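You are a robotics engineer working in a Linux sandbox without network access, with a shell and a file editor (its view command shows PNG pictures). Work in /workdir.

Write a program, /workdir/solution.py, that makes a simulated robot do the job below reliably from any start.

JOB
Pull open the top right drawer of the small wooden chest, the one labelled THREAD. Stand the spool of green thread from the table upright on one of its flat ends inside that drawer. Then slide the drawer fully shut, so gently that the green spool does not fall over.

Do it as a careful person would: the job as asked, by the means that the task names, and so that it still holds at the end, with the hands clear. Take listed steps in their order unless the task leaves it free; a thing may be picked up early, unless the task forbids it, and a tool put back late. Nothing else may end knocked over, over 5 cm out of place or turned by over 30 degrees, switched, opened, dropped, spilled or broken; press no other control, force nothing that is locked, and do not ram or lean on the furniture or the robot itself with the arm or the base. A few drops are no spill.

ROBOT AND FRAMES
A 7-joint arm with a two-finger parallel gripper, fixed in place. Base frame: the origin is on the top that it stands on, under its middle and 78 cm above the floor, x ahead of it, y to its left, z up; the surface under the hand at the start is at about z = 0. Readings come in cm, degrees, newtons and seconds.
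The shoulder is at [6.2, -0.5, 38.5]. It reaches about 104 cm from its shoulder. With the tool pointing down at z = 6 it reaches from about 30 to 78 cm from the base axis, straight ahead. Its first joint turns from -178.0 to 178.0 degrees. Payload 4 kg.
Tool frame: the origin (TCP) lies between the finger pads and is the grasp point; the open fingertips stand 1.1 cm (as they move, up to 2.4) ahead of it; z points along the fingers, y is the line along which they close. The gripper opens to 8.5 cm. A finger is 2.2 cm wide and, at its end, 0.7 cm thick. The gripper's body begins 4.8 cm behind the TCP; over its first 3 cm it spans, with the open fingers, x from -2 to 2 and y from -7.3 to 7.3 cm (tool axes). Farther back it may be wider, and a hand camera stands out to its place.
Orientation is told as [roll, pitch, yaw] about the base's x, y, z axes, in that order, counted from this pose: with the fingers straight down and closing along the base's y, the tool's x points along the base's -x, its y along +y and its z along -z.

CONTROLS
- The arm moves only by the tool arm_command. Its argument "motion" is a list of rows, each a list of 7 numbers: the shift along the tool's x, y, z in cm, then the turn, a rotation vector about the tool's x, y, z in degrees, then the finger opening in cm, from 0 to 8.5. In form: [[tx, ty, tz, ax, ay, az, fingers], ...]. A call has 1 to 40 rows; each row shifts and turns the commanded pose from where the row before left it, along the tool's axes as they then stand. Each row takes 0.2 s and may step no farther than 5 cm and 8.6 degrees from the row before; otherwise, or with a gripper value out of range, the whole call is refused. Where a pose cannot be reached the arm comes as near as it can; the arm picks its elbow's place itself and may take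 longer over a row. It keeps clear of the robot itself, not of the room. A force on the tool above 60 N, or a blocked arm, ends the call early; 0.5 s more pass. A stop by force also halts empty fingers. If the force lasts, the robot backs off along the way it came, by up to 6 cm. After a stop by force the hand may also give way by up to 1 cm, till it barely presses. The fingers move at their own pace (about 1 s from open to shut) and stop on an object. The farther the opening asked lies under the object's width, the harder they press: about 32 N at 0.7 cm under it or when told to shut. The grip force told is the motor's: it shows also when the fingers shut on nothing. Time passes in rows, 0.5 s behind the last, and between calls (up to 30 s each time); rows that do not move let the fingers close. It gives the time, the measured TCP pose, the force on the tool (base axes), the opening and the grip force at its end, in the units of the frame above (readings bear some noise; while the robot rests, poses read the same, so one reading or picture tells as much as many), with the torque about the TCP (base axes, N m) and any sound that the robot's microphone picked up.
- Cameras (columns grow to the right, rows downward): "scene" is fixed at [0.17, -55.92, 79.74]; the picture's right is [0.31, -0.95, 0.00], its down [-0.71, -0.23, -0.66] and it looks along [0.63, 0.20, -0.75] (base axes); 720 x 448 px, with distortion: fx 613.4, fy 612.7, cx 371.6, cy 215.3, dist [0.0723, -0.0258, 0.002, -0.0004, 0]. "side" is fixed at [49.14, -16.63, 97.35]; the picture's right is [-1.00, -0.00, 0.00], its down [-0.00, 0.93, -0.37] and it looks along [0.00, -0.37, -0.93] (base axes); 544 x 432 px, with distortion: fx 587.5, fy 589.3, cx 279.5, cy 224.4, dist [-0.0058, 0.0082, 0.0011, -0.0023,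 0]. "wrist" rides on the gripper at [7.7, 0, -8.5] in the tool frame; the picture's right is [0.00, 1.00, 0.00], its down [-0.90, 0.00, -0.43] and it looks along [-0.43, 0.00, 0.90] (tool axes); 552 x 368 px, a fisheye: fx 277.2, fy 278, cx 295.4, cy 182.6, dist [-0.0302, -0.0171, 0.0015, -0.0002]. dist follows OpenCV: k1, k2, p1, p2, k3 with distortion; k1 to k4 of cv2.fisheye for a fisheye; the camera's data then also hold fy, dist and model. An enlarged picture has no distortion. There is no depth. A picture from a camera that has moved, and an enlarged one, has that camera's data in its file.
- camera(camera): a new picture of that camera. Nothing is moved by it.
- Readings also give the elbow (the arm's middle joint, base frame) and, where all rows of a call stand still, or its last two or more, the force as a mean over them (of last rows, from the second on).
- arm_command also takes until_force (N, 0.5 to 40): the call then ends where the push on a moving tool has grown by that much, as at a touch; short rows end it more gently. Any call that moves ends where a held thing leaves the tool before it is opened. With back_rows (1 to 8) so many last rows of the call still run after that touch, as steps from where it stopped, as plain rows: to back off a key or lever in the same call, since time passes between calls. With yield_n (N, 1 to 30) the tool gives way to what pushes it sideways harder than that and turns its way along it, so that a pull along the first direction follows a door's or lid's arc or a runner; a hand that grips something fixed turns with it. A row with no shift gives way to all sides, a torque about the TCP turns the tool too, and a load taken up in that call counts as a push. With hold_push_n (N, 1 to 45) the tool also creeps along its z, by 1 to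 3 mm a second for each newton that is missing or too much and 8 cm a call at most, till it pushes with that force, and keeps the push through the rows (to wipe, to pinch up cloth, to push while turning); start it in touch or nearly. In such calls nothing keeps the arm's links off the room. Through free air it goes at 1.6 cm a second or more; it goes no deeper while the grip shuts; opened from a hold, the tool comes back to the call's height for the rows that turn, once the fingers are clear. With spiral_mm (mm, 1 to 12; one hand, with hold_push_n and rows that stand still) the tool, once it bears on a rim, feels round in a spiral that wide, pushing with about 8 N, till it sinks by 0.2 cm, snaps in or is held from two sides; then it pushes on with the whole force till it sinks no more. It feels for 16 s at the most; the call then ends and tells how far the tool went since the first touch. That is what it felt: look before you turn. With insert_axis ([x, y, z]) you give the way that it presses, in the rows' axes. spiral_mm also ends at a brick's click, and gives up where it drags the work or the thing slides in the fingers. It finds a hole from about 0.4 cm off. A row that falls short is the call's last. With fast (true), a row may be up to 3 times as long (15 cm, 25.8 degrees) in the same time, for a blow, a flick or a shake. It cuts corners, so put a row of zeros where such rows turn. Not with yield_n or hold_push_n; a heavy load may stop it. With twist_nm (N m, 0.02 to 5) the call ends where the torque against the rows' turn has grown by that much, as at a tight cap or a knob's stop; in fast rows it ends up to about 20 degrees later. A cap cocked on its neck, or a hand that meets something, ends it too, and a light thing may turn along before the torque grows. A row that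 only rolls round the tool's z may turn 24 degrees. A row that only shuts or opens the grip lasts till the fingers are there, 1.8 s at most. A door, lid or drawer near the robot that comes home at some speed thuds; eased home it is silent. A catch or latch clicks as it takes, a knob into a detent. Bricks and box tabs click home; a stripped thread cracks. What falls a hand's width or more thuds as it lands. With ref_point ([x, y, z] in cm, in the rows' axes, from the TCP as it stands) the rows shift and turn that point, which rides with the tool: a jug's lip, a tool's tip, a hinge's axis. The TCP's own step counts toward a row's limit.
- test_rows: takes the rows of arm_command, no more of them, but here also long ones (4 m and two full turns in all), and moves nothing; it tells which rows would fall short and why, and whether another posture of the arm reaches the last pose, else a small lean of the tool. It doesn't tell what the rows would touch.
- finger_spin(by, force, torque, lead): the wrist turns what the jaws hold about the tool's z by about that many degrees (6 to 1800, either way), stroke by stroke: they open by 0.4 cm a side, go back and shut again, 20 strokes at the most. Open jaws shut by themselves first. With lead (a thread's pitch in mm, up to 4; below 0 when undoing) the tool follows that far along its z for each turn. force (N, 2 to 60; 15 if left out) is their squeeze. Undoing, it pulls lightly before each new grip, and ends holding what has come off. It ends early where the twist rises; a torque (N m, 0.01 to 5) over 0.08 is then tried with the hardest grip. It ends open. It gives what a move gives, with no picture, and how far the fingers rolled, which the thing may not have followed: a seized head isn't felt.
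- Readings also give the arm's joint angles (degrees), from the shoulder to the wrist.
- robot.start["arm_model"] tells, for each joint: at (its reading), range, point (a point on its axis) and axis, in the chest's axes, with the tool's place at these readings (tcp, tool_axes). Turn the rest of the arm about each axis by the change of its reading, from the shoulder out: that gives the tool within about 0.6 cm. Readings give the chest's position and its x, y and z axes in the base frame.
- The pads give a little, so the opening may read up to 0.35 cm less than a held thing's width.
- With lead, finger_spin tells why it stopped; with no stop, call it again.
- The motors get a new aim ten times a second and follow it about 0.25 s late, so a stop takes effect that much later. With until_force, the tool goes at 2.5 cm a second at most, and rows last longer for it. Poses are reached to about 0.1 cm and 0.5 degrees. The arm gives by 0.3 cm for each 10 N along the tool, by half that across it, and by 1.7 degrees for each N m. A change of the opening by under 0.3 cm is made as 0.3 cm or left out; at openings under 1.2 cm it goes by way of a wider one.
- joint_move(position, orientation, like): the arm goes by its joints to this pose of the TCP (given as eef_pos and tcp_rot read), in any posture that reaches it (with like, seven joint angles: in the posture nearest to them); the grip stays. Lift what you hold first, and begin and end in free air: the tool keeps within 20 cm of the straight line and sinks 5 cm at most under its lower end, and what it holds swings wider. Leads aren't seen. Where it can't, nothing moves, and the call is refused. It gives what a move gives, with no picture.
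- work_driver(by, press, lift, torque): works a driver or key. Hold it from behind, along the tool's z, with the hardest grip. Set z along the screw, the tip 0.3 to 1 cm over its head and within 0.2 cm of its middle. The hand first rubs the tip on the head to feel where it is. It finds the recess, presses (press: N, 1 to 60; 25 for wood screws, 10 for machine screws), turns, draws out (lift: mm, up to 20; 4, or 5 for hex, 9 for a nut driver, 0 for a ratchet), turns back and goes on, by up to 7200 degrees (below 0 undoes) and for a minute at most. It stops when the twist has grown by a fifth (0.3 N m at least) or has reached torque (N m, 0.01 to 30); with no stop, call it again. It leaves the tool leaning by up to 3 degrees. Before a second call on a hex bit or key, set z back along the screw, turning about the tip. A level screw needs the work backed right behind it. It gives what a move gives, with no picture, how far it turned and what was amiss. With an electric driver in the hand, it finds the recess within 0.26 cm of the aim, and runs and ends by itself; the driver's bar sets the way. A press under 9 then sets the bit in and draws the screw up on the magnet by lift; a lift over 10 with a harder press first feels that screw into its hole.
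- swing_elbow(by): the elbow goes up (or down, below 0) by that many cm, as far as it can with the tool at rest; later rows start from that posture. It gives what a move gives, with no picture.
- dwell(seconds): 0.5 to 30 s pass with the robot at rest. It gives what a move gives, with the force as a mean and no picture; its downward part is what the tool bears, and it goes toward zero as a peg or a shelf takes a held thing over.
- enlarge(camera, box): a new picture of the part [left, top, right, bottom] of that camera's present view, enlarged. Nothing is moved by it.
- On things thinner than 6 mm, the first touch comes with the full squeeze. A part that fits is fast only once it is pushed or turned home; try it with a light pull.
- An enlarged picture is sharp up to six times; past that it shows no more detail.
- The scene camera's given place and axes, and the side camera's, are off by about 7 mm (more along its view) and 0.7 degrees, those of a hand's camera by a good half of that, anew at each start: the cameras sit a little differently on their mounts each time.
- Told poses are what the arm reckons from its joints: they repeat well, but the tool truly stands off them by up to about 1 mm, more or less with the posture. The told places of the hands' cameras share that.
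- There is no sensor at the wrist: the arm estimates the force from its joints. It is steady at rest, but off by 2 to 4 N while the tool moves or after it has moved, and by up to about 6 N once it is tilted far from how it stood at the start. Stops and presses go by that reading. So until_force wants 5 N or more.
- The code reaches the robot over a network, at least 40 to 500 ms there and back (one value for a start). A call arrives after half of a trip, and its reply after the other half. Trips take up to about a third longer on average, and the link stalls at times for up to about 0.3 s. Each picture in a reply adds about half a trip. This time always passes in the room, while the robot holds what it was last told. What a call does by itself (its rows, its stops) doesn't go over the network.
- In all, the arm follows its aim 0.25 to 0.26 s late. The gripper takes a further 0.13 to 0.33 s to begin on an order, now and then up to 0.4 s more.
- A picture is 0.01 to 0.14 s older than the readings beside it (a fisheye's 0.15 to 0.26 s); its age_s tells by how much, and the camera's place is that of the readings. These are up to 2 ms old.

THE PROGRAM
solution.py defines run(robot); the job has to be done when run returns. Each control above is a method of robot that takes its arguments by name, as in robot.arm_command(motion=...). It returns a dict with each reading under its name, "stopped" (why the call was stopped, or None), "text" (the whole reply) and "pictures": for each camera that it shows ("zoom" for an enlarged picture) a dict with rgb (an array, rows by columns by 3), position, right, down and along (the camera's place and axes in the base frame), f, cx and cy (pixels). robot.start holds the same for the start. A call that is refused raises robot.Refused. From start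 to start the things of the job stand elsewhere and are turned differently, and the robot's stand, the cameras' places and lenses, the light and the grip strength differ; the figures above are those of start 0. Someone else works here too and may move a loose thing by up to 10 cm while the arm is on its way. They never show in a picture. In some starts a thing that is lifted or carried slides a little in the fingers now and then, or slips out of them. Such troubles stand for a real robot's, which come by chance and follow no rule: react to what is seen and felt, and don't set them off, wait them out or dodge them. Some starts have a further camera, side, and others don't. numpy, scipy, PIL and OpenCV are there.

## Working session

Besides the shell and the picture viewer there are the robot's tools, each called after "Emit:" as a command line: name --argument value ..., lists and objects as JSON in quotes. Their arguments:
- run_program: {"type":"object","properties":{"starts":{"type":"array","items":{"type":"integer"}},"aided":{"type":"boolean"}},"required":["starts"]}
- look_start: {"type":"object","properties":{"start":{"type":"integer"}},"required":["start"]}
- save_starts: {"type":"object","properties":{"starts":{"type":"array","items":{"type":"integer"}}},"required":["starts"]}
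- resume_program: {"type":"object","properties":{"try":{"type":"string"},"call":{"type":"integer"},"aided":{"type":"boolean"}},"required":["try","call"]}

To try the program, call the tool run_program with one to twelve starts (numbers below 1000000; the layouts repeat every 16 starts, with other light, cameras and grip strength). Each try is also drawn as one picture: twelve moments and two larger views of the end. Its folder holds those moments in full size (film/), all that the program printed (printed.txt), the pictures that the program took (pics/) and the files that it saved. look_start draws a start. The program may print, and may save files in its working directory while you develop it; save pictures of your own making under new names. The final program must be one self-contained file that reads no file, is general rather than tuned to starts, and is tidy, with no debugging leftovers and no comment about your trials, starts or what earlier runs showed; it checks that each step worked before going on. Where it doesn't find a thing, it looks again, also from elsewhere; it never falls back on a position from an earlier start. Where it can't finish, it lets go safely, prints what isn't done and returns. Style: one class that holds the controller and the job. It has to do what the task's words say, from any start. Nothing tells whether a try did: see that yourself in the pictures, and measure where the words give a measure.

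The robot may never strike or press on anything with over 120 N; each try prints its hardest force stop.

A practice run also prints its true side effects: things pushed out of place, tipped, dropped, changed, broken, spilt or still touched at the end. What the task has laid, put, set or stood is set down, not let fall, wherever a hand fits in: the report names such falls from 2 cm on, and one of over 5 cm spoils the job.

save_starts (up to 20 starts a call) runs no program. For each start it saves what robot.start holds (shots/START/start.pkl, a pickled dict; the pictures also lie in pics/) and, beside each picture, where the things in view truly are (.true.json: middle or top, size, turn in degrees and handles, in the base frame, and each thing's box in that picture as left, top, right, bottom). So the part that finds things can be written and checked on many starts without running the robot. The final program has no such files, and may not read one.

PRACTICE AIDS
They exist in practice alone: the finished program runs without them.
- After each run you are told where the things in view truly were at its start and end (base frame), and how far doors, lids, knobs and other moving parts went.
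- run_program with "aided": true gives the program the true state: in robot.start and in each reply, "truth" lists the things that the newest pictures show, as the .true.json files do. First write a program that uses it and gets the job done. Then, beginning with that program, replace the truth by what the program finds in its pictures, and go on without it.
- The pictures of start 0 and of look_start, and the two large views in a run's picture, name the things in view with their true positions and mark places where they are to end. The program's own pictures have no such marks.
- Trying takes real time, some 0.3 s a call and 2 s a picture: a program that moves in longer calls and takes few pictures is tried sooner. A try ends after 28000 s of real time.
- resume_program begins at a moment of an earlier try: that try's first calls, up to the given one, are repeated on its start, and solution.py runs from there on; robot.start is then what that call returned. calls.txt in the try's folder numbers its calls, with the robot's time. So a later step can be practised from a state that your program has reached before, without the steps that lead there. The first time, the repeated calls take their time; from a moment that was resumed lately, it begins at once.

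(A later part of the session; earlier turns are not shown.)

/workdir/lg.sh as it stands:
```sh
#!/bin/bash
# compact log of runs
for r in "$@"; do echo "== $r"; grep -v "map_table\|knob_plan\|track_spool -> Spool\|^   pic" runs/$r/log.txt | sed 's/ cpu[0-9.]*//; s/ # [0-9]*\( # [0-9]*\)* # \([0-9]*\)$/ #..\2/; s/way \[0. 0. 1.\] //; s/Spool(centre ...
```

```bash
cd /workdir && ls runs && ./lg.sh 008_start21 008_start22 008_start23
```

```text
002_start1
003_start1
004_start1
004_start11
004_start8
005_start0
005_start13
005_start15
005_start3
006_start1
006_start15
007_start15
007_start16
007_start20
007_start29
008_start18
008_start19
008_start21
008_start22
008_start23
008_start24
== 008_start21
27s unflip -> None [-96. 13. 1. 109. -2. 28. 3.] # 5
30s find_chest -> list6 [ -0.92 -75.25 0. ] -45.0 [-0.02 0.25 -0.87 0.03 0.31 0.01]
30s measure_slide -> True 0.00
30s spot_spool -> ([10.13, 9.91, 2.15]), ([0., 0., 1.])) 
30s plan_grasp -> Plan([10.02 9.96 4.44] head 156 lean 12 way [-0.19 0.09 0.98] op 5.0 room 1.31) 
30s plan_grasp -> None # 6
57s still_held -> True ([-0.49, 0. , 2.29]), ([ 0.21, 0. , -0.98]))
57s pick -> True 
57s plan_on_table -> Plan([-9.33 16.16 4.49] head 73 lean 12 op 4.1 room 2.00) # 10
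62s still_held -> True ([-0.49, 0. , 2.29]), ([ 0.21, 0. , -0.98]))
 move [-9.33 16.16 3.59] at [-9.34 16.19 4.47] {'until_force': 6} touch F[-0.5 -1.2 0.4] w2.71 
74s touch_down -> None [-9.34 16.19 4.47]
82s release -> [-9.35 16.18 2.13] #..14
99s unflip -> None [-96. 13. 0. 109. -1. 28. 2.] # 15
102s spot_spool -> ([-9.47, 16.14, 2.15]), ([0., 0., 1.])) 
102s plan_grasp -> Plan([-9.46 16.33 4.42] head 88 lean 20 op 5.0 room 2.00) 
102s plan_grasp -> Plan([-9.46 16.33 4.42] head 88 lean 20 op 5.0 room 2.00) 
125s measure_slide -> True 9.89 # 17
131s map_drawer -> None 68 [ -1.5 -11.39 12. ] [ 1.8 -8.99 12. ] # 18
140s track_spool -> None 
143s pick -> False #..23
159s unflip -> None [-95. 13. 1. 108. -1. 28. 2.] #..25
166s spot_spool -> ([-6.91, 11.3 , 2.15]), ([0., 0., 1.])) 
166s map_drawer -> None 76 [ -1.5 -11.39 12. ] [ 1.8 -8.99 12. ]
166s plan_grasp -> Plan([-6.89 11.65 4.32] head 87 lean 40 way [0.03 0.64 0.77] op 5.0 room 1.19) 
166s plan_grasp -> Plan([-6.95 11.49 4.42] head 102 lean 20 op 5.0 room 2.00) # 26
193s still_held -> True ([-1.17, 0. , 1.77]), ([ 0.64, -0. , -0.76]))
193s pick -> True 
193s plan_in_drawer -> None 
193s plan_on_table -> Plan([-8.51 16.84 4.26] head 180 lean 40 op 4.1 room 2.00) # 30
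202s still_held -> True ([-1.17, -0. , 1.77]), ([ 0.64, -0. , -0.76]))
 move [-8.51 16.84 3.36] at [-8.49 16.87 4.37] {'until_force': 6} touch F[ 0.2 -1.6 -0.4] w2.71 
214s touch_down -> None [-8.49 16.87 4.37]
222s release -> [-8.24 16.88 2.26] #..34
241s unflip -> None [-100. 14. -5. 108. 3. 28. -2.] #..36
248s spot_spool -> ([-8.29, 16.81, 2.15]), ([0., 0., 1.])) 
248s map_drawer -> None 68 [ -1.5 -11.39 12. ] [ 1.8 -8.99 12. ]
248s plan_grasp -> Plan([-8.2 16.97 4.42] head 60 lean 20 op 5.0 room 2.00) 
248s plan_grasp -> Plan([-8.2 16.97 4.42] head 60 lean 20 op 5.0 room 2.00) # 37
273s still_held -> True ([-0.58, 0. , 2.17]), ([ 0.34, -0. , -0.94]))
273s pick -> True 
273s plan_in_drawer -> Plan([-0.05 5.28 12.09] head 103 lean 20 op 4.2 room 0.85) # 41
278s still_held -> True ([-0.63, -0. , 2.27]), ([ 0.34, -0. , -0.94]))
 move [-0.05 5.28 11.19] at [ 0.06 5.35 12.18] {'until_force': 6} touch F[0.2 0.8 1.2] w2.76 
287s touch_down -> None [ 0.06 5.35 12.18]
294s release -> [0.11 5.17 9.83] #..45
311s unflip -> None [-96. 14. 0. 108. -2. 28. 2.] #..47
318s spot_spool -> ([0.05, 5.13, 9.85]), ([0., 0., 1.])) 
318s map_drawer -> None 63 [ -1.5 -11.39 12. ] [ 1.5 -8.99 12. ]
 move [ 0.07 1.85 11.34] at [ 0.06 2.55 11.35] {'step': 0.15, 'until_force': 10} touch F[ 2.5 -1.2 0. ] w1.80 
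340s push_home -> None [ 0.06 2.55 11.35] # 48
344s measure_slide -> True 0.01
== 008_start22
28s unflip -> None [-97. 14. -2. 108. 1. 27. -0.] # 5
30s find_chest -> list6 [ -0.88 -75.32 0. ] -44.8 [ 0.02 0.05 0.27 0.03 -0.2 0.09]
30s measure_slide -> True 0.01
30s spot_spool -> ([-5.41, 8.96, 2.15]), ([0., 0., 1.])) 
30s plan_grasp -> Plan([-5.45 9.14 4.42] head 101 lean 20 op 5.0 room 2.00) 
30s plan_grasp -> None # 6
56s still_held -> True ([-0.69, 0. , 2.32]), ([ 0.34, -0. , -0.94]))
56s pick -> True 
56s plan_on_table -> Plan([-9.07 15.81 4.56] head 73 lean 20 op 4.2 room 2.00) # 10
60s still_held -> True ([-0.69, 0. , 2.37]), ([ 0.34, -0. , -0.94]))
 move [-9.07 15.81 3.66] at [-9.05 15.8 4.46] {'until_force': 6} touch F[ 0.7 -0.9 -0.1] w2.75 
72s touch_down -> None [-9.05 15.8 4.46]
80s release -> [-9.09 15.65 2. ] #..15
93s spot_spool -> ([-9.21, 15.46, 2.15]), ([0., 0., 1.])) 
93s plan_grasp -> Plan([-9.2 15.65 4.42] head 88 lean 20 op 5.0 room 2.00) 
93s plan_grasp -> Plan([-9.16 15.64 4.42] head 73 lean 20 op 5.0 room 2.00) 
117s measure_slide -> True 10.10 # 17
122s map_drawer -> None 72 [ -1.5 -11.6 12. ] [ 1.8 -8.9 12. ] # 18
135s track_spool -> None 
140s pick -> False #..26
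158s spot_spool -> ([-7.33, 9.87, 2.15]), ([0., 0., 1.])) 
158s map_drawer -> None 78 [ -1.5 -11.6 12. ] [ 1.8 -8.9 12. ]
158s plan_grasp -> Plan([-7.77 9.78 4.22] head -169 lean 55 way [-0.81 -0.15 0.57] op 5.0 room 1.86) 
158s plan_grasp -> Plan([-7.37 10.05 4.42] head 101 lean 20 op 5.0 room 2.00) # 27
189s still_held -> True ([-1.23, 0. , 1.82]), ([ 0.71, 0. , -0.7 ]))
189s pick -> True 
189s plan_in_drawer -> None 
189s plan_on_table -> Plan([-8.9 16.03 4.3 ] head -166 lean 46 op 4.1 room 2.00) # 31
194s still_held -> True ([-1.23, 0. , 1.82]), ([ 0.71, 0. , -0.7 ]))
 move [-8.9 16.03 3.4 ] at [-8.88 15.95 4.43] {'until_force': 6} touch F[ 1. -0.6 -0.1] w2.72 
206s touch_down -> None [-8.88 15.95 4.43]
214s release -> [-8.47 16.05 2.27] #..37
236s spot_spool -> ([-9.43, 15.63, 2.15]), ([0., 0., 1.])) 
236s map_drawer -> None 75 [ -1.5 -11.6 12. ] [ 1.8 -8.9 12. ]
236s plan_grasp -> Plan([-9.43 15.82 4.42] head 88 lean 20 op 5.0 room 2.00) 
236s plan_grasp -> Plan([-9.43 15.82 4.42] head 88 lean 20 op 5.0 room 2.00) # 38
260s still_held -> True ([-0.64, 0. , 2.09]), ([ 0.34, -0. , -0.94]))
260s pick -> True 
260s plan_in_drawer -> Plan([-0.02 5.41 12.04] head 103 lean 20 op 4.1 room 0.80) # 42
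265s still_held -> True ([-0.64, 0. , 2.14]), ([ 0.34, -0. , -0.94]))
 move [-0.02 5.41 11.14] at [ 0.04 5.42 12.14] {'until_force': 6} touch F[ 1.6 -1. 0.3] w2.72 
274s touch_down -> None [ 0.04 5.42 12.14]
280s release -> [0.06 5.29 9.91] #..48
298s spot_spool -> ([-0.11, 5.16, 9.85]), ([0., 0., 1.])) 
298s map_drawer -> None 66 [ -1.5 -11.6 12. ] [ 1.8 -9.5 12. ]
 move [ 0.02 2.36 10.96] at [ 0.04 3.14 10.97] {'step': 0.15, 'until_force': 10} touch F[ 2.8 0.4 -0.9] w1.81 
321s push_home -> None [ 0.04 3.14 10.97] # 49
326s measure_slide -> True 0.09
== 008_start23
27s unflip -> None [-94. 13. 2. 108. -1. 29. 1.] # 5
30s find_chest -> list6 [ -0.82 -82.48 0. ] -45.1 [ 0.2 -0.21 -0.18 0.03 0.09 0.15]
30s measure_slide -> True 0.04
30s spot_spool -> ([-7.72, 8.19, 2.15]), ([0., 0., 1.])) 
30s plan_grasp -> Plan([-7.84 8.33 4.42] head 130 lean 20 op 5.0 room 2.00) 
30s plan_grasp -> None # 6
56s still_held -> True ([-0.68, 0. , 2.21]), ([ 0.34, 0. , -0.94]))
56s pick -> True 
56s plan_on_table -> Plan([-8.77 16.93 4.46] head 165 lean 20 op 4.2 room 2.00) # 10
59s still_held -> True ([-0.63, 0. , 2.11]), ([ 0.34, 0. , -0.94]))
 move [-8.77 16.93 3.56] at [-8.8 16.83 4.44] {'until_force': 6} touch F[-1. 0.6 0.6] w2.75 
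71s touch_down -> None [-8.8 16.83 4.44]
79s release -> [-8.68 16.79 2.24] #..15
96s spot_spool -> ([-8.78, 16.75, 2.15]), ([0., 0., 1.])) 
96s plan_grasp -> Plan([-8.83 16.94 4.42] head 105 lean 20 op 5.0 room 2.00) 
96s plan_grasp -> Plan([-8.96 16.8 4.42] head 165 lean 20 op 5.0 room 2.00) 
118s measure_slide -> True 9.80 # 17
124s map_drawer -> None 60 [ -1.5 -11.3 12. ] [ 1.8 -8.9 12. ] # 18
145s still_held -> True ([-0.58, 0. , 2.13]), ([ 0.34, -0. , -0.94]))
145s pick -> True 
145s plan_in_drawer -> Plan([-0.05 5.17 12.05] head 103 lean 20 way [-0.08 0.33 0.94] op 4.2 room 0.80) # 22
150s still_held -> True ([-0.58, -0. , 2.13]), ([ 0.34, -0. , -0.94]))
 move [-0.05 5.17 11.15] at [-0.08 5.4 12.14] {'until_force': 6} touch F[-0.5 -0.4 -0.5] w2.75 
159s touch_down -> None [-0.08 5.4 12.14]
165s release -> [-0.03 5.24 9.94] #..28
183s spot_spool -> ([-0.02, 5.29, 9.85]), ([0., 0., 1.])) 
183s map_drawer -> None 57 [ -1.5 -11.3 12. ] [ 1.5 -8.9 12. ]
 move [-0.02 2.14 11.21] at [-0.04 2.83 11.23] {'step': 0.15, 'until_force': 10} touch F[-0.5 0. -1.3] w1.81 
206s push_home -> None [-0.04 2.83 11.23] # 29
211s measure_slide -> True 0.00
```

```bash
cd /workdir && ls runs/008_start23 runs/008_start23/film && cat runs/008_start23/printed.txt; tail -n 12 runs/008_start23/calls.txt | cut -c1-200; cat dv.py | head -40; cat mont.py
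```

```text
runs/008_start23:
calls.txt
film
film.png
log.txt
pics
printed.txt
solution.py
views.pkl

runs/008_start23/film:
00_0s.png
01_13s.png
02_36s.png
03_50s.png
04_71s.png
05_84s.png
06_103s.png
07_116s.png
08_141s.png
09_159s.png
10_191s.png
11_213s.png
The green spool stands in the THREAD drawer, and the drawer is shut.
95 183.4 s camera
96 188.9 s arm_command
97 190.7 s arm_command
98 192.4 s arm_command
99 195.8 s arm_command
100 197.8 s arm_command
101 203.5 s arm_command
102 206.5 s arm_command
103 208.5 s arm_command
104 210.8 s arm_command
105 210.9 s camera
106 213.0 s arm_command
from geo import *
import cur, types, time, importlib
def survey(run,layout):
    st,vs,o,A,m=pickle.load(open(f'runs/{run}/survey.pkl','rb'))
    j=cur.SpoolJob(types.SimpleNamespace(start=st)); j.origin,j.axes,j.mount=o,A,m; views=[]
    for n,d,s in vs: j.state=s; views.append(j.make_view(n,d))
    _,to,tC,sp=truth(layout)
    return j,views,to,tC,sp
S=[('005_start0',0),('005_start3',3),('005_start13',13),('005_start15',15)]
def show(j,crop,view,spool,k=2):
    d=crop.focal/cur.CROP_SCALE; line=np.arange(-cur.CROP_HALF,cur.CROP_HALF+1)/cur.CROP_SCALE
    im=j.sample(view,view.rgb,j.grid(crop.place+d*crop.axes[2],crop.axes[0],crop.axes[1],line,line))[...,::-1].clip(0,255).astype(np.uint8)
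    im=cv2.resize(im,None,fx=k,fy=k,interpolation=cv2.INTER_CUBIC); p=cv2.resize(j.draw(crop,spool),None,fx=k,fy=k,interpolation=cv2.INTER_NEAREST)
    e=cv2.dilate(p,np.ones((2,2)))!=cv2.erode(p,np.ones((2,2))); im[e]=(255,0,255)
    cv2.putText(im,'%.2f %.1f'%j.likeness(crop,spool),(2,14),0,0.5,(0,0,255),1); return im
import cv2, numpy as np, sys, os
def mont(files,out,cols=3,w=640,h=427):
    ims=[]
    for f in files:
        im=cv2.imread(f) if isinstance(f,str) else f
        k=min(w/im.shape[1],h/im.shape[0]); im=cv2.resize(im,None,fx=k,fy=k,interpolation=cv2.INTER_AREA if k<1 else cv2.INTER_CUBIC)
        c=np.zeros((h,w,3),np.uint8); c[:im.shape[0],:im.shape[1]]=im[:h,:w]
        if isinstance(f,str): cv2.putText(c,os.path.basename(f)[:-4],(3,16),0,0.55,(0,255,255),1)
        ims.append(c)
    while len(ims)%cols: ims.append(ims[0]*0)
    cv2.imwrite(out,np.vstack([np.hstack(ims[i:i+cols]) for i in range(0,len(ims),cols)]),[1,92])
if __name__=='__main__':
    mont(sys.argv[3:],sys.argv[1],int(sys.argv[2]))
```

View /workdir/runs/008_start23/film.png

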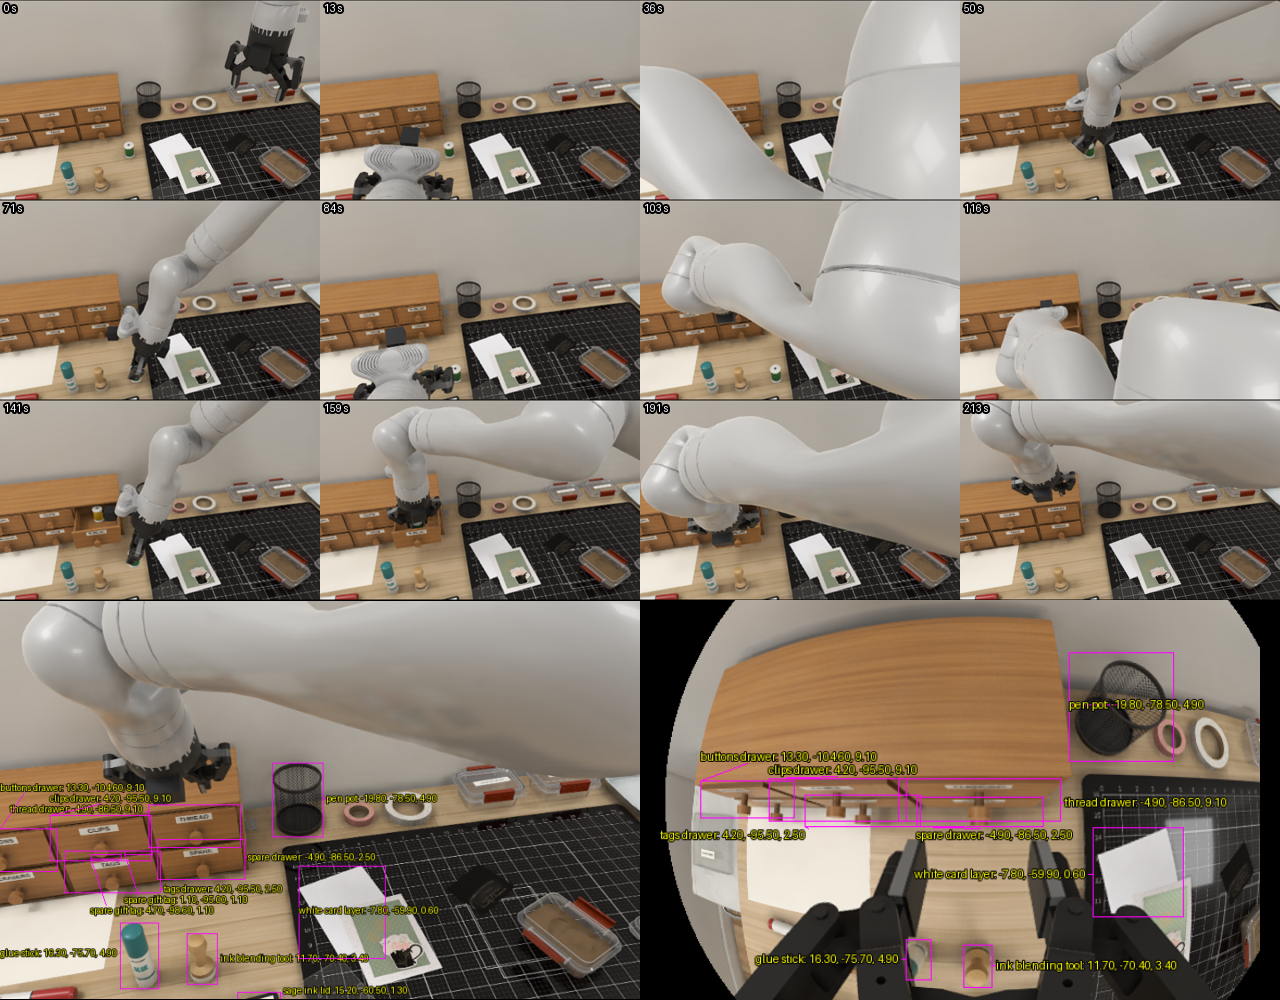

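Emit:
run_program --starts '[17,25,26,27,28,30,31,39]'

```text
start 17: the program ran to its end; ended at 271 s after 130 calls; force stops 0; side effects: none; picture: runs/009_start17/film.png
truly, at the start (base frame, cm): thread drawer middle [52.7, -64.6, 9.1], slid to 0.0 (shut 0.0, open 10.5); thread spool middle [42.6, -43.5, 2.2], turned 124.0 degrees; thread spool middle [65.0, -8.0, 2.2], turned 180.0 degrees; blank cream card middle [60.0, -21.5, 0.0], its own corners [[64.7, -18.5, 0.0], [55.7, -17.9, 0.0], [55.3, -24.5, 0.0], [64.2, -25.1, 0.0]], 100% lying open; blank black card middle [48.5, -21.5, 0.0], its own corners [[52.4, -18.0, 0.0], [44.2, -18.4, 0.0], [44.6, -25.0, 0.0], [52.8, -24.6, 0.0]], 100% lying open; kraft gift tag middle [71.5, -21.0, 0.0], its own corners [[74.1, -18.5, 0.0], [67.1, -19.0, 0.0], [67.5, -23.6, 0.0], [74.4, -23.1, 0.0]], 100% lying open; coral ink lid middle [60.0, -32.0, 1.3], turned 176.0 degrees; coral ink pad middle [60.0, -32.0, 0.8], turned 176.0 degrees; thank you stamp middle [36.9, -25.0, 0.8], turned 180.0 degrees; sage ink lid middle [48.5, -32.0, 1.3], turned -175.0 degrees; thanks wood stamp middle [71.0, -30.5, 1.3], turned -174.0 degrees; love stamp middle [37.7, -26.8, 0.8], turned 180.0 degrees; sage ink pad middle [48.5, -32.0, 0.8], turned -175.0 degrees; white gift tag middle [82.5, -21.0, 0.0], its own corners [[85.5, -19.0, 0.0], [78.5, -18.4, 0.0], [78.1, -23.0, 0.0], [85.1, -23.6, 0.0]], 100% lying open; hello stamp middle [39.1, -28.9, 0.8], turned 180.0 degrees
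truly, at the end (base frame, cm): thread drawer middle [52.7, -64.6, 9.1], slid to 0.0 (shut 0.0, open 10.5); thread spool middle [52.8, -63.6, 9.9], turned 161.0 degrees; glue stick middle [60.0, -42.0, 4.9], turned 180.0 degrees; ink blending tool middle [53.0, -41.5, 3.4], turned 180.0 degrees; clips drawer middle [65.5, -64.6, 9.1], slid to 0.0 (shut 0.0, open 10.5); spare drawer middle [52.7, -64.6, 2.5], slid to 0.0 (shut 0.0, open 10.5); tags drawer middle [65.5, -64.6, 2.5], slid to 0.0 (shut 0.0, open 10.5); sage ink lid middle [48.5, -32.0, 1.3], turned -175.0 degrees; coral ink lid middle [60.0, -32.0, 1.3], turned 176.0 degrees; sage ink pad middle [48.5, -32.0, 0.8], turned -175.0 degrees; coral ink pad middle [60.0, -32.0, 0.8], turned 176.0 degrees; pen pot middle [36.5, -69.5, 4.9], turned 180.0 degrees; white card layer middle [31.9, -47.9, 0.6], its own corners [[35.2, -39.7, 0.7], [24.8, -42.6, 0.6], [28.5, -56.1, 0.6], [38.9, -53.2, 0.6]], 100% lying open; wish stamp middle [40.1, -32.6, 0.8], turned 180.0 degrees; buttons drawer middle [78.3, -64.6, 9.1], slid to 0.0 (shut 0.0, open 10.5); marker pen middle [75.0, -41.6, 0.9], turned 175.0 degrees
truly, parts that move: thread drawer slides from 0 (shut) to 105 (open) mm: 0 at the start, 0 to 97.2 on the way, 0 at the end; clips drawer slides from 0 (shut) to 105 (open) mm: 0 at the start, 0 to 0 on the way, 0 at the end; spare drawer slides from 0 (shut) to 105 (open) mm: 0 at the start, 0 to 0 on the way, 0 at the end; tags drawer slides from 0 (shut) to 105 (open) mm: 0 at the start, 0 to 0 on the way, 0 at the end; buttons drawer slides from 0 (shut) to 105 (open) mm: 0 at the start, 0 to 0 on the way, 0 at the end
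The green spool stands in the THREAD drawer, and the drawer is shut.

start 25: the program ran to its end; ended at 327 s after 156 calls; force stops 0; side effects: none; picture: runs/009_start25/film.png
truly, at the start (base frame, cm): thread drawer middle [52.7, -64.6, 9.1], slid to 0.0 (shut 0.0, open 10.5); thread spool middle [42.0, -52.7, 2.2], turned 27.0 degrees; thread spool middle [65.0, -8.0, 2.2], turned 180.0 degrees; blank cream card middle [60.0, -21.5, 0.0], its own corners [[64.7, -18.5, 0.0], [55.7, -17.9, 0.0], [55.3, -24.5, 0.0], [64.2, -25.1, 0.0]], 100% lying open; kraft gift tag middle [71.5, -21.0, 0.0], its own corners [[74.1, -18.5, 0.0], [67.1, -19.0, 0.0], [67.5, -23.6, 0.0], [74.4, -23.1, 0.0]], 100% lying open; blank black card middle [48.5, -21.5, 0.0], its own corners [[52.4, -18.0, 0.0], [44.2, -18.4, 0.0], [44.6, -25.0, 0.0], [52.8, -24.6, 0.0]], 100% lying open; coral ink lid middle [60.0, -32.0, 1.3], turned 176.0 degrees; thanks wood stamp middle [71.0, -30.5, 1.3], turned -174.0 degrees; coral ink pad middle [60.0, -32.0, 0.8], turned 176.0 degrees; white gift tag middle [82.5, -21.0, 0.0], its own corners [[85.5, -19.0, 0.0], [78.5, -18.4, 0.0], [78.1, -23.0, 0.0], [85.1, -23.6, 0.0]], 100% lying open; sage ink lid middle [48.5, -32.0, 1.3], turned -175.0 degrees; sage ink pad middle [48.5, -32.0, 0.8], turned -175.0 degrees; handmade wood stamp middle [80.0, -31.0, 1.3], turned 172.0 degrees; thank you stamp middle [36.9, -25.0, 0.8], turned 180.0 degrees; love stamp middle [37.7, -26.8, 0.8], turned 180.0 degrees; hello stamp middle [39.1, -28.9, 0.8], turned 180.0 degrees
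truly, at the end (base frame, cm): thread drawer middle [52.7, -64.6, 9.1], slid to 0.0 (shut 0.0, open 10.5); thread spool middle [52.6, -63.6, 9.9], turned 14.0 degrees; glue stick middle [60.0, -42.0, 4.9], turned 180.0 degrees; ink blending tool middle [53.0, -41.5, 3.4], turned 180.0 degrees; clips drawer middle [65.5, -64.6, 9.1], slid to 0.0 (shut 0.0, open 10.5); spare drawer middle [52.7, -64.6, 2.5], slid to 0.0 (shut 0.0, open 10.5); tags drawer middle [65.5, -64.6, 2.5], slid to 0.0 (shut 0.0, open 10.5); sage ink lid middle [48.5, -32.0, 1.3], turned -175.0 degrees; coral ink lid middle [60.0, -32.0, 1.3], turned 176.0 degrees; sage ink pad middle [48.5, -32.0, 0.8], turned -175.0 degrees; coral ink pad middle [60.0, -32.0, 0.8], turned 176.0 degrees; white card layer middle [31.9, -47.9, 0.6], its own corners [[35.2, -39.7, 0.7], [24.8, -42.6, 0.6], [28.5, -56.1, 0.6], [38.9, -53.2, 0.6]], 100% lying open; pen pot middle [36.5, -69.5, 4.9], turned 180.0 degrees; wish stamp middle [40.1, -32.6, 0.8], turned 180.0 degrees; buttons drawer middle [78.3, -64.6, 9.1], slid to 0.0 (shut 0.0, open 10.5); marker pen middle [75.0, -41.6, 0.9], turned 175.0 degrees
truly, parts that move: thread drawer slides from 0 (shut) to 105 (open) mm: 0 at the start, 0 to 100.4 on the way, 0 at the end; spare drawer slides from 0 (shut) to 105 (open) mm: 0 at the start, 0 to 0 on the way, 0 at the end; clips drawer slides from 0 (shut) to 105 (open) mm: 0 at the start, 0 to 0 on the way, 0 at the end; tags drawer slides from 0 (shut) to 105 (open) mm: 0 at the start, 0 to 0 on the way, 0 at the end; buttons drawer slides from 0 (shut) to 105 (open) mm: 0 at the start, 0 to 0 on the way, 0 at the end; peg jaw turns from 0 (shut) to 9 (open) degrees: -0 at the start, -0 to -0 on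 the way, -0 at the end; peg jaw turns from 0 (shut) to 9 (open) degrees: -0 at the start, -0 to -0 on the way, -0 at the end
The green spool stands in the THREAD drawer, and the drawer is shut.

start 26: the program ran to its end; ended at 202 s after 103 calls; force stops 0; side effects: none; picture: runs/009_start26/film.png
truly, at the start (base frame, cm): thread drawer middle [47.7, -59.6, 9.1], slid to 0.0 (shut 0.0, open 10.5); thread spool middle [40.8, -44.3, 2.2], turned -94.0 degrees; flower mug sticker middle [21.8, -34.2, 0.8], turned 180.0 degrees; green dandelion panel middle [23.1, -37.1, 0.7], its own corners [[26.5, -31.1, 0.7], [18.8, -31.7, 0.7], [19.7, -43.1, 0.7], [27.4, -42.5, 0.7]], 100% lying open; floral paper panel middle [23.3, -36.9, 0.7], its own corners [[27.5, -29.7, 0.6], [17.5, -30.9, 0.6], [19.1, -44.2, 0.7], [29.0, -43.0, 0.7]], 100% lying open; left clip middle [5.3, -29.3, 4.2], turned to 62.0 degrees (shut 0.0, open 95.0); white card layer middle [26.9, -42.9, 0.6], its own corners [[30.2, -34.7, 0.7], [19.8, -37.6, 0.6], [23.5, -51.1, 0.6], [33.9, -48.2, 0.6]], 100% lying open; black birthday card middle [7.0, -43.1, 0.6], its own corners [[8.8, -38.1, 0.6], [1.8, -42.4, 0.6], [5.2, -48.0, 0.6], [12.2, -43.7, 0.6]], 100% lying open; puffball stamp middle [28.2, -28.3, 0.8], turned 180.0 degrees; champagne powder tub middle [0.6, -31.4, 2.7], turned -157.0 degrees; big dandelion stamp middle [26.9, -22.9, 0.8], turned 180.0 degrees; second dandelion stamp middle [28.8, -23.0, 0.8], turned 180.0 degrees; right clip middle [-4.2, -33.4, 3.6], turned to 96.0 degrees (shut 0.0, open 95.0); clear stamp sheet middle [31.7, -25.8, 0.6], turned -156.0 degrees; wish stamp middle [35.1, -27.6, 0.8], turned 180.0 degrees; hello stamp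 middle [34.1, -23.9, 0.8], turned 180.0 degrees
truly, at the end (base frame, cm): thread drawer middle [47.7, -59.6, 9.1], slid to 0.0 (shut 0.0, open 10.5); thread spool middle [47.7, -58.6, 9.9], turned -76.0 degrees; glue stick middle [55.0, -37.0, 4.9], turned 180.0 degrees; ink blending tool middle [48.0, -36.5, 3.4], turned 180.0 degrees; clips drawer middle [60.5, -59.6, 9.1], slid to 0.0 (shut 0.0, open 10.5); spare drawer middle [47.7, -59.6, 2.5], slid to 0.0 (shut 0.0, open 10.5); tags drawer middle [60.5, -59.6, 2.5], slid to 0.0 (shut 0.0, open 10.5); sage ink lid middle [43.5, -27.0, 1.3], turned -175.0 degrees; coral ink lid middle [55.0, -27.0, 1.3], turned 176.0 degrees; sage ink pad middle [43.5, -27.0, 0.8], turned -175.0 degrees; coral ink pad middle [55.0, -27.0, 0.8], turned 176.0 degrees; white card layer middle [26.9, -42.9, 0.6], its own corners [[30.2, -34.7, 0.7], [19.8, -37.6, 0.6], [23.5, -51.1, 0.6], [33.9, -48.2, 0.6]], 100% lying open; pen pot middle [31.5, -64.5, 4.9], turned 180.0 degrees; wish stamp middle [35.1, -27.6, 0.8], turned 180.0 degrees; buttons drawer middle [73.3, -59.6, 9.1], slid to 0.0 (shut 0.0, open 10.5); marker pen middle [70.0, -36.6, 0.9], turned 175.0 degrees
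truly, parts that move: thread drawer slides from 0 (shut) to 105 (open) mm: 0 at the start, 0 to 97.9 on the way, 0 at the end; left clip turns from 0 (shut) to 95 (open) degrees: 62 at the start, 62 to 62 on the way, 62 at the end; right clip turns from 0 (shut) to 95 (open) degrees: 96 at the start, 96 to 96 on the way, 96 at the end; spare drawer slides from 0 (shut) to 105 (open) mm: 0 at the start, 0 to 0 on the way, 0 at the end; clips drawer slides from 0 (shut) to 105 (open) mm: 0 at the start, 0 to 0 on the way, 0 at the end; tags drawer slides from 0 (shut) to 105 (open) mm: 0 at the start, 0 to 0 on the way, 0 at the end; buttons drawer slides from 0 (shut) to 105 (open) mm: 0 at the start, 0 to 0 on the way, 0 at the end
The green spool stands in the THREAD drawer, and the drawer is shut.

start 27: the program ran to its end; ended at 153 s after 78 calls; force stops 0; side effects: none; picture: runs/009_start27/film.png
truly, at the start (base frame, cm): thread drawer middle [-1.3, -82.9, 9.1], slid to 0.0 (shut 0.0, open 10.5); thread spool middle [4.6, -64.1, 2.2], turned -56.0 degrees; puffball stamp middle [7.0, -47.0, 0.8], turned 135.0 degrees; flower mug sticker middle [-1.7, -46.7, 0.8], turned 135.0 degrees; green dandelion panel middle [-2.8, -49.6, 0.7], its own corners [[3.8, -47.8, 0.7], [-2.0, -42.8, 0.7], [-9.4, -51.5, 0.7], [-3.6, -56.5, 0.7]], 100% lying open; floral paper panel middle [-2.6, -49.6, 0.7], its own corners [[5.5, -47.5, 0.6], [-2.4, -41.3, 0.6], [-10.6, -51.8, 0.7], [-2.8, -58.0, 0.7]], 100% lying open; clear stamp sheet middle [11.2, -47.7, 0.6], turned 159.0 degrees; second dandelion stamp middle [11.2, -43.7, 0.8], turned 135.0 degrees; big dandelion stamp middle [9.9, -42.3, 0.8], turned 135.0 degrees; wish stamp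 middle [12.4, -51.4, 0.8], turned 135.0 degrees; dandelion seed stamp middle [9.8, -40.6, 0.8], turned 135.0 degrees; white card layer middle [-4.3, -56.4, 0.6], its own corners [[3.9, -53.0, 0.7], [-5.5, -47.7, 0.6], [-12.4, -59.8, 0.6], [-3.0, -65.2, 0.6]], 100% lying open; sage ink lid middle [18.7, -56.9, 1.3], turned 140.0 degrees; sage ink pad middle [18.7, -56.9, 0.8], turned 140.0 degrees; ink blending tool middle [15.2, -66.8, 3.4], turned 135.0 degrees; left clip middle [-9.9, -31.6, 4.2], turned to 62.0 degrees (shut 0.0, open 95.0)
truly, at the end (base frame, cm): thread drawer middle [-1.3, -82.9, 9.1], slid to 0.0 (shut 0.0, open 10.5); thread spool middle [-1.3, -82.8, 9.9], turned -25.0 degrees; glue stick middle [19.8, -72.1, 4.9], turned 135.0 degrees; ink blending tool middle [15.2, -66.8, 3.4], turned 135.0 degrees; sage ink lid middle [18.7, -56.9, 1.3], turned 140.0 degrees; coral ink lid middle [26.9, -65.1, 1.3], turned 131.0 degrees; sage ink pad middle [18.7, -56.9, 0.8], turned 140.0 degrees; clips drawer middle [7.7, -92.0, 9.1], slid to 0.0 (shut 0.0, open 10.5); coral ink pad middle [26.9, -65.1, 0.8], turned 131.0 degrees; spare drawer middle [-1.3, -82.9, 2.5], slid to 0.0 (shut 0.0, open 10.5); wish stamp middle [12.4, -51.4, 0.8], turned 135.0 degrees; white card layer middle [-4.3, -56.4, 0.6], its own corners [[3.9, -53.0, 0.7], [-5.5, -47.7, 0.6], [-12.4, -59.8, 0.6], [-3.0, -65.2, 0.6]], 100% lying open; tags drawer middle [7.7, -92.0, 2.5], slid to 0.0 (shut 0.0, open 10.5); clear stamp sheet middle [11.2, -47.7, 0.6], turned 159.0 degrees; marker pen middle [30.7, -82.4, 0.9], turned 130.0 degrees; spare gift tag middle [4.6, -91.4, 1.1], its own corners [[4.9, -87.8, 1.1], [0.0, -92.8, 1.1], [3.3, -96.0, 1.1], [8.2, -91.1, 1.1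]], 100% lying open
truly, parts that move: thread drawer slides from 0 (shut) to 105 (open) mm: 0 at the start, 0 to 97.5 on the way, 0 at the end; left clip turns from 0 (shut) to 95 (open) degrees: 62 at the start, 62 to 62 on the way, 62 at the end; clips drawer slides from 0 (shut) to 105 (open) mm: 0 at the start, 0 to 0 on the way, 0 at the end; spare drawer slides from 0 (shut) to 105 (open) mm: 0 at the start, 0 to 0 on the way, 0 at the end; tags drawer slides from 0 (shut) to 105 (open) mm: 0 at the start, 0 to 0 on the way, 0 at the end; buttons drawer slides from 0 (shut) to 105 (open) mm: 0 at the start, 0 to 0 on the way, 0 at the end
The green spool stands in the THREAD drawer, and the drawer is shut.

start 28: the program ran to its end; ended at 311 s after 153 calls; force stops 0; side effects: none; picture: runs/009_start28/film.png
truly, at the start (base frame, cm): thread drawer middle [-1.3, -82.9, 9.1], slid to 0.0 (shut 0.0, open 10.5); thread spool middle [-1.3, -69.1, 2.2], turned 165.0 degrees; black birthday card middle [-18.4, -42.5, 0.6], its own corners [[-13.6, -40.3, 0.6], [-21.6, -38.3, 0.6], [-23.2, -44.7, 0.6], [-15.2, -46.7, 0.6]], 100% lying open; left clip middle [-9.9, -31.6, 4.2], turned to 62.0 degrees (shut 0.0, open 95.0); right clip middle [-19.5, -27.8, 3.6], turned to 96.0 degrees (shut 0.0, open 95.0); champagne powder tub middle [-14.6, -29.7, 2.7], turned 158.0 degrees; buttons tub left clip middle [-37.4, -47.3, 4.1], turned to -0.0 degrees (shut 0.0, open 95.0); buttons tub lid middle [-40.3, -50.2, 3.9], turned -135.0 degrees; green dandelion panel middle [-2.8, -49.6, 0.7], its own corners [[3.8, -47.8, 0.7], [-2.0, -42.8, 0.7], [-9.4, -51.5, 0.7], [-3.6, -56.5, 0.7]], 100% lying open; flower mug sticker middle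 [-1.7, -46.7, 0.8], turned 135.0 degrees; floral paper panel middle [-2.6, -49.6, 0.7], its own corners [[5.5, -47.5, 0.6], [-2.4, -41.3, 0.6], [-10.6, -51.8, 0.7], [-2.8, -58.0, 0.7]], 100% lying open; white tape roll middle [-29.3, -60.5, 0.7], turned 135.0 degrees; white card layer middle [-4.3, -56.4, 0.6], its own corners [[3.9, -53.0, 0.7], [-5.5, -47.7, 0.6], [-12.4, -59.8, 0.6], [-3.0, -65.2, 0.6]], 100% lying open; buttons clip tub middle [-40.3, -50.2, 2.1], turned -135.0 degrees; buttons tub right clip middle [-43.2, -53.1, 4.1], turned to -0.0 degrees (shut 0.0, open 95.0); pink tape roll middle [-23.0, -66.8, 0.7], turned 135.0 degrees
truly, at the end (base frame, cm): thread drawer middle [-1.3, -82.9, 9.1], slid to 0.0 (shut 0.0, open 10.5); thread spool middle [-7.7, -75.9, 2.2], turned 166.0 degrees; glue stick middle [19.8, -72.1, 4.9], turned 135.0 degrees; ink blending tool middle [15.2, -66.8, 3.4], turned 135.0 degrees; coral ink lid middle [26.9, -65.1, 1.3], turned 131.0 degrees; coral ink pad middle [26.9, -65.1, 0.8], turned 131.0 degrees; sage ink lid middle [18.7, -56.9, 1.3], turned 140.0 degrees; sage ink pad middle [18.7, -56.9, 0.8], turned 140.0 degrees; thanks wood stamp middle [35.7, -71.8, 1.3], turned 141.0 degrees; wish stamp middle [12.4, -51.4, 0.8], turned 135.0 degrees; blank cream card middle [34.3, -57.6, 0.0], its own corners [[39.7, -58.9, 0.0], [33.8, -52.1, 0.0], [28.9, -56.4, 0.0], [34.8, -63.2, 0.0]], 100% lying open; blank black card middle [26.2, -49.5, 0.0], its own corners [[31.4, -49.8, 0.0], [25.3, -44.3, 0.0], [20.9, -49.2, 0.0], [27.0, -54.7, 0.0]], 100% lying open; marker pen middle [30.7, -82.4, 0.9], turned 130.0 degrees; pencil middle [34.5, -80.0, 0.4], turned 141.0 degrees; clear stamp sheet middle [11.2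, -47.7, 0.6], turned 159.0 degrees; kraft gift tag middle [42.8, -65.4, 0.0], its own corners [[46.4, -65.5, 0.0], [41.1, -60.9, 0.0], [38.1, -64.4, 0.0], [43.4, -69.0, 0.0]], 100% lying open
truly, parts that move: thread drawer slides from 0 (shut) to 105 (open) mm: 0 at the start, 0 to 0 on the way, 0 at the end; left clip turns from 0 (shut) to 95 (open) degrees: 62 at the start, 62 to 62 on the way, 62 at the end; right clip turns from 0 (shut) to 95 (open) degrees: 96 at the start, 96 to 96 on the way, 96 at the end; buttons tub left clip turns from 0 (shut) to 95 (open) degrees: -0 at the start, -0 to -0 on the way, -0 at the end; buttons tub right clip turns from 0 (shut) to 95 (open) degrees: -0 at the start, -0 to -0 on the way, -0 at the end; spare drawer slides from 0 (shut) to 105 (open) mm: 0 at the start, 0 to 0 on the way, 0 at the end; clips drawer slides from 0 (shut) to 105 (open) mm: 0 at the start, 0 to 0 on the way, 0 at the end
Not done: opening the drawer, standing the green spool in it and shutting it (the green spool could not be stood in the drawer).

start 30: the program ran to its end; ended at 219 s after 104 calls; force stops 0; side effects: none; picture: runs/009_start30/film.png
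truly, at the start (base frame, cm): thread drawer middle [47.7, -59.6, 9.1], slid to 0.0 (shut 0.0, open 10.5); thread spool middle [44.7, -42.5, 2.2], turned 5.0 degrees; thread drawer top [47.7, -61.4, 7.7], turned 180.0 degrees; coral ink lid middle [55.0, -27.0, 1.3], turned 176.0 degrees; sage ink lid middle [43.5, -27.0, 1.3], turned -175.0 degrees; glue stick middle [55.0, -37.0, 4.9], turned 180.0 degrees; coral ink pad middle [55.0, -27.0, 0.8], turned 176.0 degrees; blank cream card middle [55.0, -16.5, 0.0], its own corners [[59.7, -13.5, 0.0], [50.7, -12.9, 0.0], [50.3, -19.5, 0.0], [59.3, -20.1, 0.0]], 100% lying open; sage ink pad middle [43.5, -27.0, 0.8], turned -175.0 degrees; blank black card middle [43.5, -16.5, 0.0], its own corners [[47.4, -13.0, 0.0], [39.2, -13.4, 0.0], [39.6, -20.0, 0.0], [47.8, -19.6, 0.0]], 100% lying open; ink blending tool middle [48.0, -36.5, 3.4], turned 180.0 degrees; thanks wood stamp middle [66.0, -25.5, 1.3], turned -174.0 degrees; hello stamp middle [34.1, -23.9, 0.8], turned 180.0 degrees; wish stamp middle [35.1, -27.6, 0.8], turned 180.0 degrees; thread spool middle [60.0, -3.0, 2.2], turned 180.0 degrees; love stamp middle [32.7, -21.8, 0.8], turned 180.0 degrees
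truly, at the end (base frame, cm): thread drawer middle [47.7, -59.6, 9.1], slid to 0.0 (shut 0.0, open 10.5); thread spool middle [47.8, -58.7, 9.9], turned -102.0 degrees; thread drawer top [47.7, -61.4, 7.7], turned 180.0 degrees; glue stick middle [55.0, -37.0, 4.9], turned 180.0 degrees; ink blending tool middle [48.0, -36.5, 3.4], turned 180.0 degrees; clips drawer middle [60.5, -59.6, 9.1], slid to 0.0 (shut 0.0, open 10.5); spare drawer middle [47.7, -59.6, 2.5], slid to 0.0 (shut 0.0, open 10.5); tags drawer middle [60.5, -59.6, 2.5], slid to 0.0 (shut 0.0, open 10.5); spare gift tag middle [57.9, -61.4, 1.1], its own corners [[55.6, -58.6, 1.1], [55.6, -65.6, 1.1], [60.2, -65.6, 1.1], [60.2, -58.6, 1.1]], 100% lying open; sage ink lid middle [43.5, -27.0, 1.3], turned -175.0 degrees; coral ink lid middle [55.0, -27.0, 1.3], turned 176.0 degrees; sage ink pad middle [43.5, -27.0, 0.8], turned -175.0 degrees; coral ink pad middle [55.0, -27.0, 0.8], turned 176.0 degrees; spare gift tag middle [63.1, -61.4, 1.1], its own corners [[60.8, -58.6, 1.1], [60.8, -65.6, 1.1], [65.4, -65.6, 1.1], [65.4, -58.6, 1.1]], 100% lying open; white card layer middle [26.9, -42.9, 0.6], its own corners [[30.2, -34.7, 0.7], [19.8, -37.6, 0.6], [23.5, -51.1, 0.6], [33.9, -48.2, 0.6]], 100% lying open; pen pot middle [31.5, -64.5, 4.9], turned 180.0 degrees
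truly, parts that move: thread drawer slides from 0 (shut) to 105 (open) mm: 0 at the start, 0 to 99.4 on the way, 0 at the end; clips drawer slides from 0 (shut) to 105 (open) mm: 0 at the start, 0 to 0 on the way, 0 at the end; spare drawer slides from 0 (shut) to 105 (open) mm: 0 at the start, 0 to 0 on the way, 0 at the end; tags drawer slides from 0 (shut) to 105 (open) mm: 0 at the start, 0 to 0 on the way, 0 at the end; peg jaw turns from 0 (shut) to 9 (open) degrees: -0 at the start, -0 to -0 on the way, -0 at the end
The green spool stands in the THREAD drawer, and the drawer is shut.

start 31: the program ran to its end; ended at 243 s after 105 calls; force stops 0; side effects: none; picture: runs/009_start31/film.png
truly, at the start (base frame, cm): thread drawer middle [59.6, 42.7, 9.1], slid to 0.0 (shut 0.0, open 10.5); thread spool middle [41.7, 52.5, 2.2], turned -116.0 degrees; buttons tub left clip middle [60.0, -8.0, 4.1], turned to -0.0 degrees (shut 0.0, open 95.0); white tape roll middle [63.5, 7.0, 0.7], turned -90.0 degrees; black birthday card middle [43.1, 2.0, 0.6], its own corners [[38.1, 3.8, 0.6], [42.4, -3.2, 0.6], [48.0, 0.3, 0.6], [43.7, 7.3, 0.6]], 100% lying open; buttons tub lid middle [64.0, -8.0, 3.9], turned 0.0 degrees; pink tape roll middle [63.5, 16.0, 0.7], turned -90.0 degrees; buttons tub right clip middle [68.0, -8.0, 4.1], turned to -0.0 degrees (shut 0.0, open 95.0); buttons clip tub middle [64.0, -8.0, 2.1], turned 0.0 degrees; pen pot middle [64.5, 26.5, 4.9], turned -90.0 degrees; white card layer middle [42.9, 21.9, 0.6], its own corners [[34.7, 25.2, 0.7], [37.6, 14.8, 0.6], [51.1, 18.5, 0.6], [48.2, 28.9, 0.6]], 100% lying open; green dandelion panel middle [37.1, 18.1, 0.7], its own corners [[31.1, 21.5, 0.7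], [31.7, 13.9, 0.7], [43.1, 14.7, 0.7], [42.5, 22.4, 0.7]], 100% lying open; floral paper panel middle [36.9, 18.3, 0.7], its own corners [[29.7, 22.5, 0.6], [30.9, 12.5, 0.6], [44.1, 14.1, 0.7], [43.0, 24.0, 0.7]], 100% lying open; left clip middle [29.3, 0.3, 4.2], turned to 62.0 degrees (shut 0.0, open 95.0); flower mug sticker middle [34.2, 16.8, 0.8], turned -90.0 degrees; right clip middle [33.4, -9.2, 3.6], turned to 96.0 degrees (shut 0.0, open 95.0)
truly, at the end (base frame, cm): thread drawer middle [59.6, 42.7, 9.1], slid to 0.0 (shut 0.0, open 10.5); thread spool middle [58.7, 42.7, 9.9], turned 82.0 degrees; clips drawer middle [59.6, 55.5, 9.1], slid to 0.0 (shut 0.0, open 10.5); glue stick middle [37.0, 50.0, 4.9], turned -90.0 degrees; spare drawer middle [59.6, 42.7, 2.5], slid to 0.0 (shut 0.0, open 10.5); ink blending tool middle [36.5, 43.0, 3.4], turned -90.0 degrees; tags drawer middle [59.6, 55.5, 2.5], slid to 0.0 (shut 0.0, open 10.5); pen pot middle [64.5, 26.5, 4.9], turned -90.0 degrees; sage ink lid middle [27.0, 38.5, 1.3], turned -85.0 degrees; white card layer middle [42.9, 21.9, 0.6], its own corners [[34.7, 25.2, 0.7], [37.6, 14.8, 0.6], [51.1, 18.5, 0.6], [48.2, 28.9, 0.6]], 100% lying open; buttons drawer middle [59.6, 68.3, 9.1], slid to 0.0 (shut 0.0, open 10.5); coral ink lid middle [27.0, 50.0, 1.3], turned -94.0 degrees; sage ink pad middle [27.0, 38.5, 0.8], turned -85.0 degrees; coral ink pad middle [27.0, 50.0, 0.8], turned -94.0 degrees; large ivory card sheet middle [46.8, 66.5, 0.0], its own corners [[39.8, 77.3, 0.0], [39.8, 55.7, 0.0], [53.8, 55.7, 0.0], [53.8, 77.3, 0.0]], 100% lying open; wish stamp middle [27.6, 30.1, 0.8], turned -90.0 degrees
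truly, parts that move: thread drawer slides from 0 (shut) to 105 (open) mm: 0 at the start, 0 to 98.8 on the way, 0 at the end; buttons tub left clip turns from 0 (shut) to 95 (open) degrees: -0 at the start, -0 to -0 on the way, -0 at the end; buttons tub right clip turns from 0 (shut) to 95 (open) degrees: -0 at the start, -0 to -0 on the way, -0 at the end; left clip turns from 0 (shut) to 95 (open) degrees: 62 at the start, 62 to 62 on the way, 62 at the end; right clip turns from 0 (shut) to 95 (open) degrees: 96 at the start, 96 to 96 on the way, 96 at the end; spare drawer slides from 0 (shut) to 105 (open) mm: 0 at the start, 0 to 0 on the way, 0 at the end; clips drawer slides from 0 (shut) to 105 (open) mm: 0 at the start, 0 to 0 on the way, 0 at the end; tags drawer slides from 0 (shut) to 105 (open) mm: 0 at the start, 0 to 0 on the way, 0 at the end
The green spool stands in the THREAD drawer, and the drawer is shut.

start 39: the program ran to its end; ended at 241 s after 121 calls; force stops 0; side effects: none; picture: runs/009_start39/film.png
truly, at the start (base frame, cm): thread drawer middle [-4.9, -86.5, 9.1], slid to 0.0 (shut 0.0, open 10.5); thread spool middle [-0.4, -71.1, 2.2], turned 11.0 degrees; left clip middle [-13.4, -35.1, 4.2], turned to 62.0 degrees (shut 0.0, open 95.0); champagne powder tub middle [-18.2, -33.2, 2.7], turned 158.0 degrees; right clip middle [-23.1, -31.3, 3.6], turned to 96.0 degrees (shut 0.0, open 95.0); flower mug sticker middle [-5.2, -50.3, 0.8], turned 135.0 degrees; black birthday card middle [-21.9, -46.0, 0.6], its own corners [[-17.2, -43.8, 0.6], [-25.1, -41.9, 0.6], [-26.7, -48.3, 0.6], [-18.7, -50.2, 0.6]], 100% lying open; green dandelion panel middle [-6.3, -53.2, 0.7], its own corners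 [[0.3, -51.3, 0.7], [-5.5, -46.3, 0.7], [-12.9, -55.0, 0.7], [-7.1, -60.0, 0.7]], 100% lying open; floral paper panel middle [-6.1, -53.2, 0.7], its own corners [[2.0, -51.0, 0.6], [-5.9, -44.8, 0.6], [-14.2, -55.3, 0.7], [-6.3, -61.5, 0.7]], 100% lying open; dandelion seed stamp middle [6.2, -44.2, 0.8], turned 135.0 degrees; puffball stamp middle [3.5, -50.5, 0.8], turned 135.0 degrees; big dandelion stamp middle [6.4, -45.8, 0.8], turned 135.0 degrees; second dandelion stamp middle [7.7, -47.2, 0.8], turned 135.0 degrees; white card layer middle [-7.8, -59.9, 0.6], its own corners [[0.4, -56.5, 0.7], [-9.0, -51.2, 0.6], [-15.9, -63.4, 0.6], [-6.6, -68.7, 0.6]], 100% lying open; clear stamp sheet middle [7.7, -51.3, 0.6], turned 159.0 degrees; love stamp middle [11.3, -49.2, 0.8], turned 135.0 degrees
truly, at the end (base frame, cm): thread drawer middle [-4.9, -86.5, 9.1], slid to -0.0 (shut 0.0, open 10.5); thread spool middle [-4.8, -86.4, 9.9], turned 43.0 degrees; glue stick middle [16.3, -75.7, 4.9], turned 135.0 degrees; clips drawer middle [4.2, -95.5, 9.1], slid to 0.0 (shut 0.0, open 10.5); ink blending tool middle [11.7, -70.4, 3.4], turned 135.0 degrees; spare drawer middle [-4.9, -86.5, 2.5], slid to 0.0 (shut 0.0, open 10.5); tags drawer middle [4.2, -95.5, 2.5], slid to 0.0 (shut 0.0, open 10.5); spare gift tag middle [1.1, -95.0, 1.1], its own corners [[1.4, -91.4, 1.1], [-3.5, -96.3, 1.1], [-0.3, -99.6, 1.1], [4.7, -94.6, 1.1]], 100% lying open; sage ink lid middle [15.2, -60.5, 1.3], turned 140.0 degrees; pen pot middle [-19.8, -78.5, 4.9], turned 135.0 degrees; spare gift tag middle [4.7, -98.6, 1.1], its own corners [[5.1, -95.0, 1.1], [0.1, -100.0, 1.1], [3.4, -103.2, 1.1], [8.3, -98.3, 1.1]], 100% lying open; coral ink lid middle [23.3, -68.6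, 1.3], turned 131.0 degrees; sage ink pad middle [15.2, -60.5, 0.8], turned 140.0 degrees; white card layer middle [-7.8, -59.9, 0.6], its own corners [[0.4, -56.5, 0.7], [-9.0, -51.2, 0.6], [-15.9, -63.4, 0.6], [-6.6, -68.7, 0.6]], 100% lying open; coral ink pad middle [23.3, -68.6, 0.8], turned 131.0 degrees; buttons drawer middle [13.2, -104.6, 9.1], slid to 0.0 (shut 0.0, open 10.5)
truly, parts that move: thread drawer slides from 0 (shut) to 105 (open) mm: 0 at the start, 0 to 99 on the way, -0 at the end; left clip turns from 0 (shut) to 95 (open) degrees: 62 at the start, 62 to 62 on the way, 62 at the end; right clip turns from 0 (shut) to 95 (open) degrees: 96 at the start, 96 to 96 on the way, 96 at the end; spare drawer slides from 0 (shut) to 105 (open) mm: 0 at the start, 0 to 0 on the way, 0 at the end; clips drawer slides from 0 (shut) to 105 (open) mm: 0 at the start, 0 to 0 on the way, 0 at the end; tags drawer slides from 0 (shut) to 105 (open) mm: 0 at the start, 0 to 0 on the way, 0 at the end; buttons drawer slides from 0 (shut) to 105 (open) mm: 0 at the start, 0 to 0 on the way, 0 at the end
The green spool stands in the THREAD drawer, and the drawer is shut.
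```

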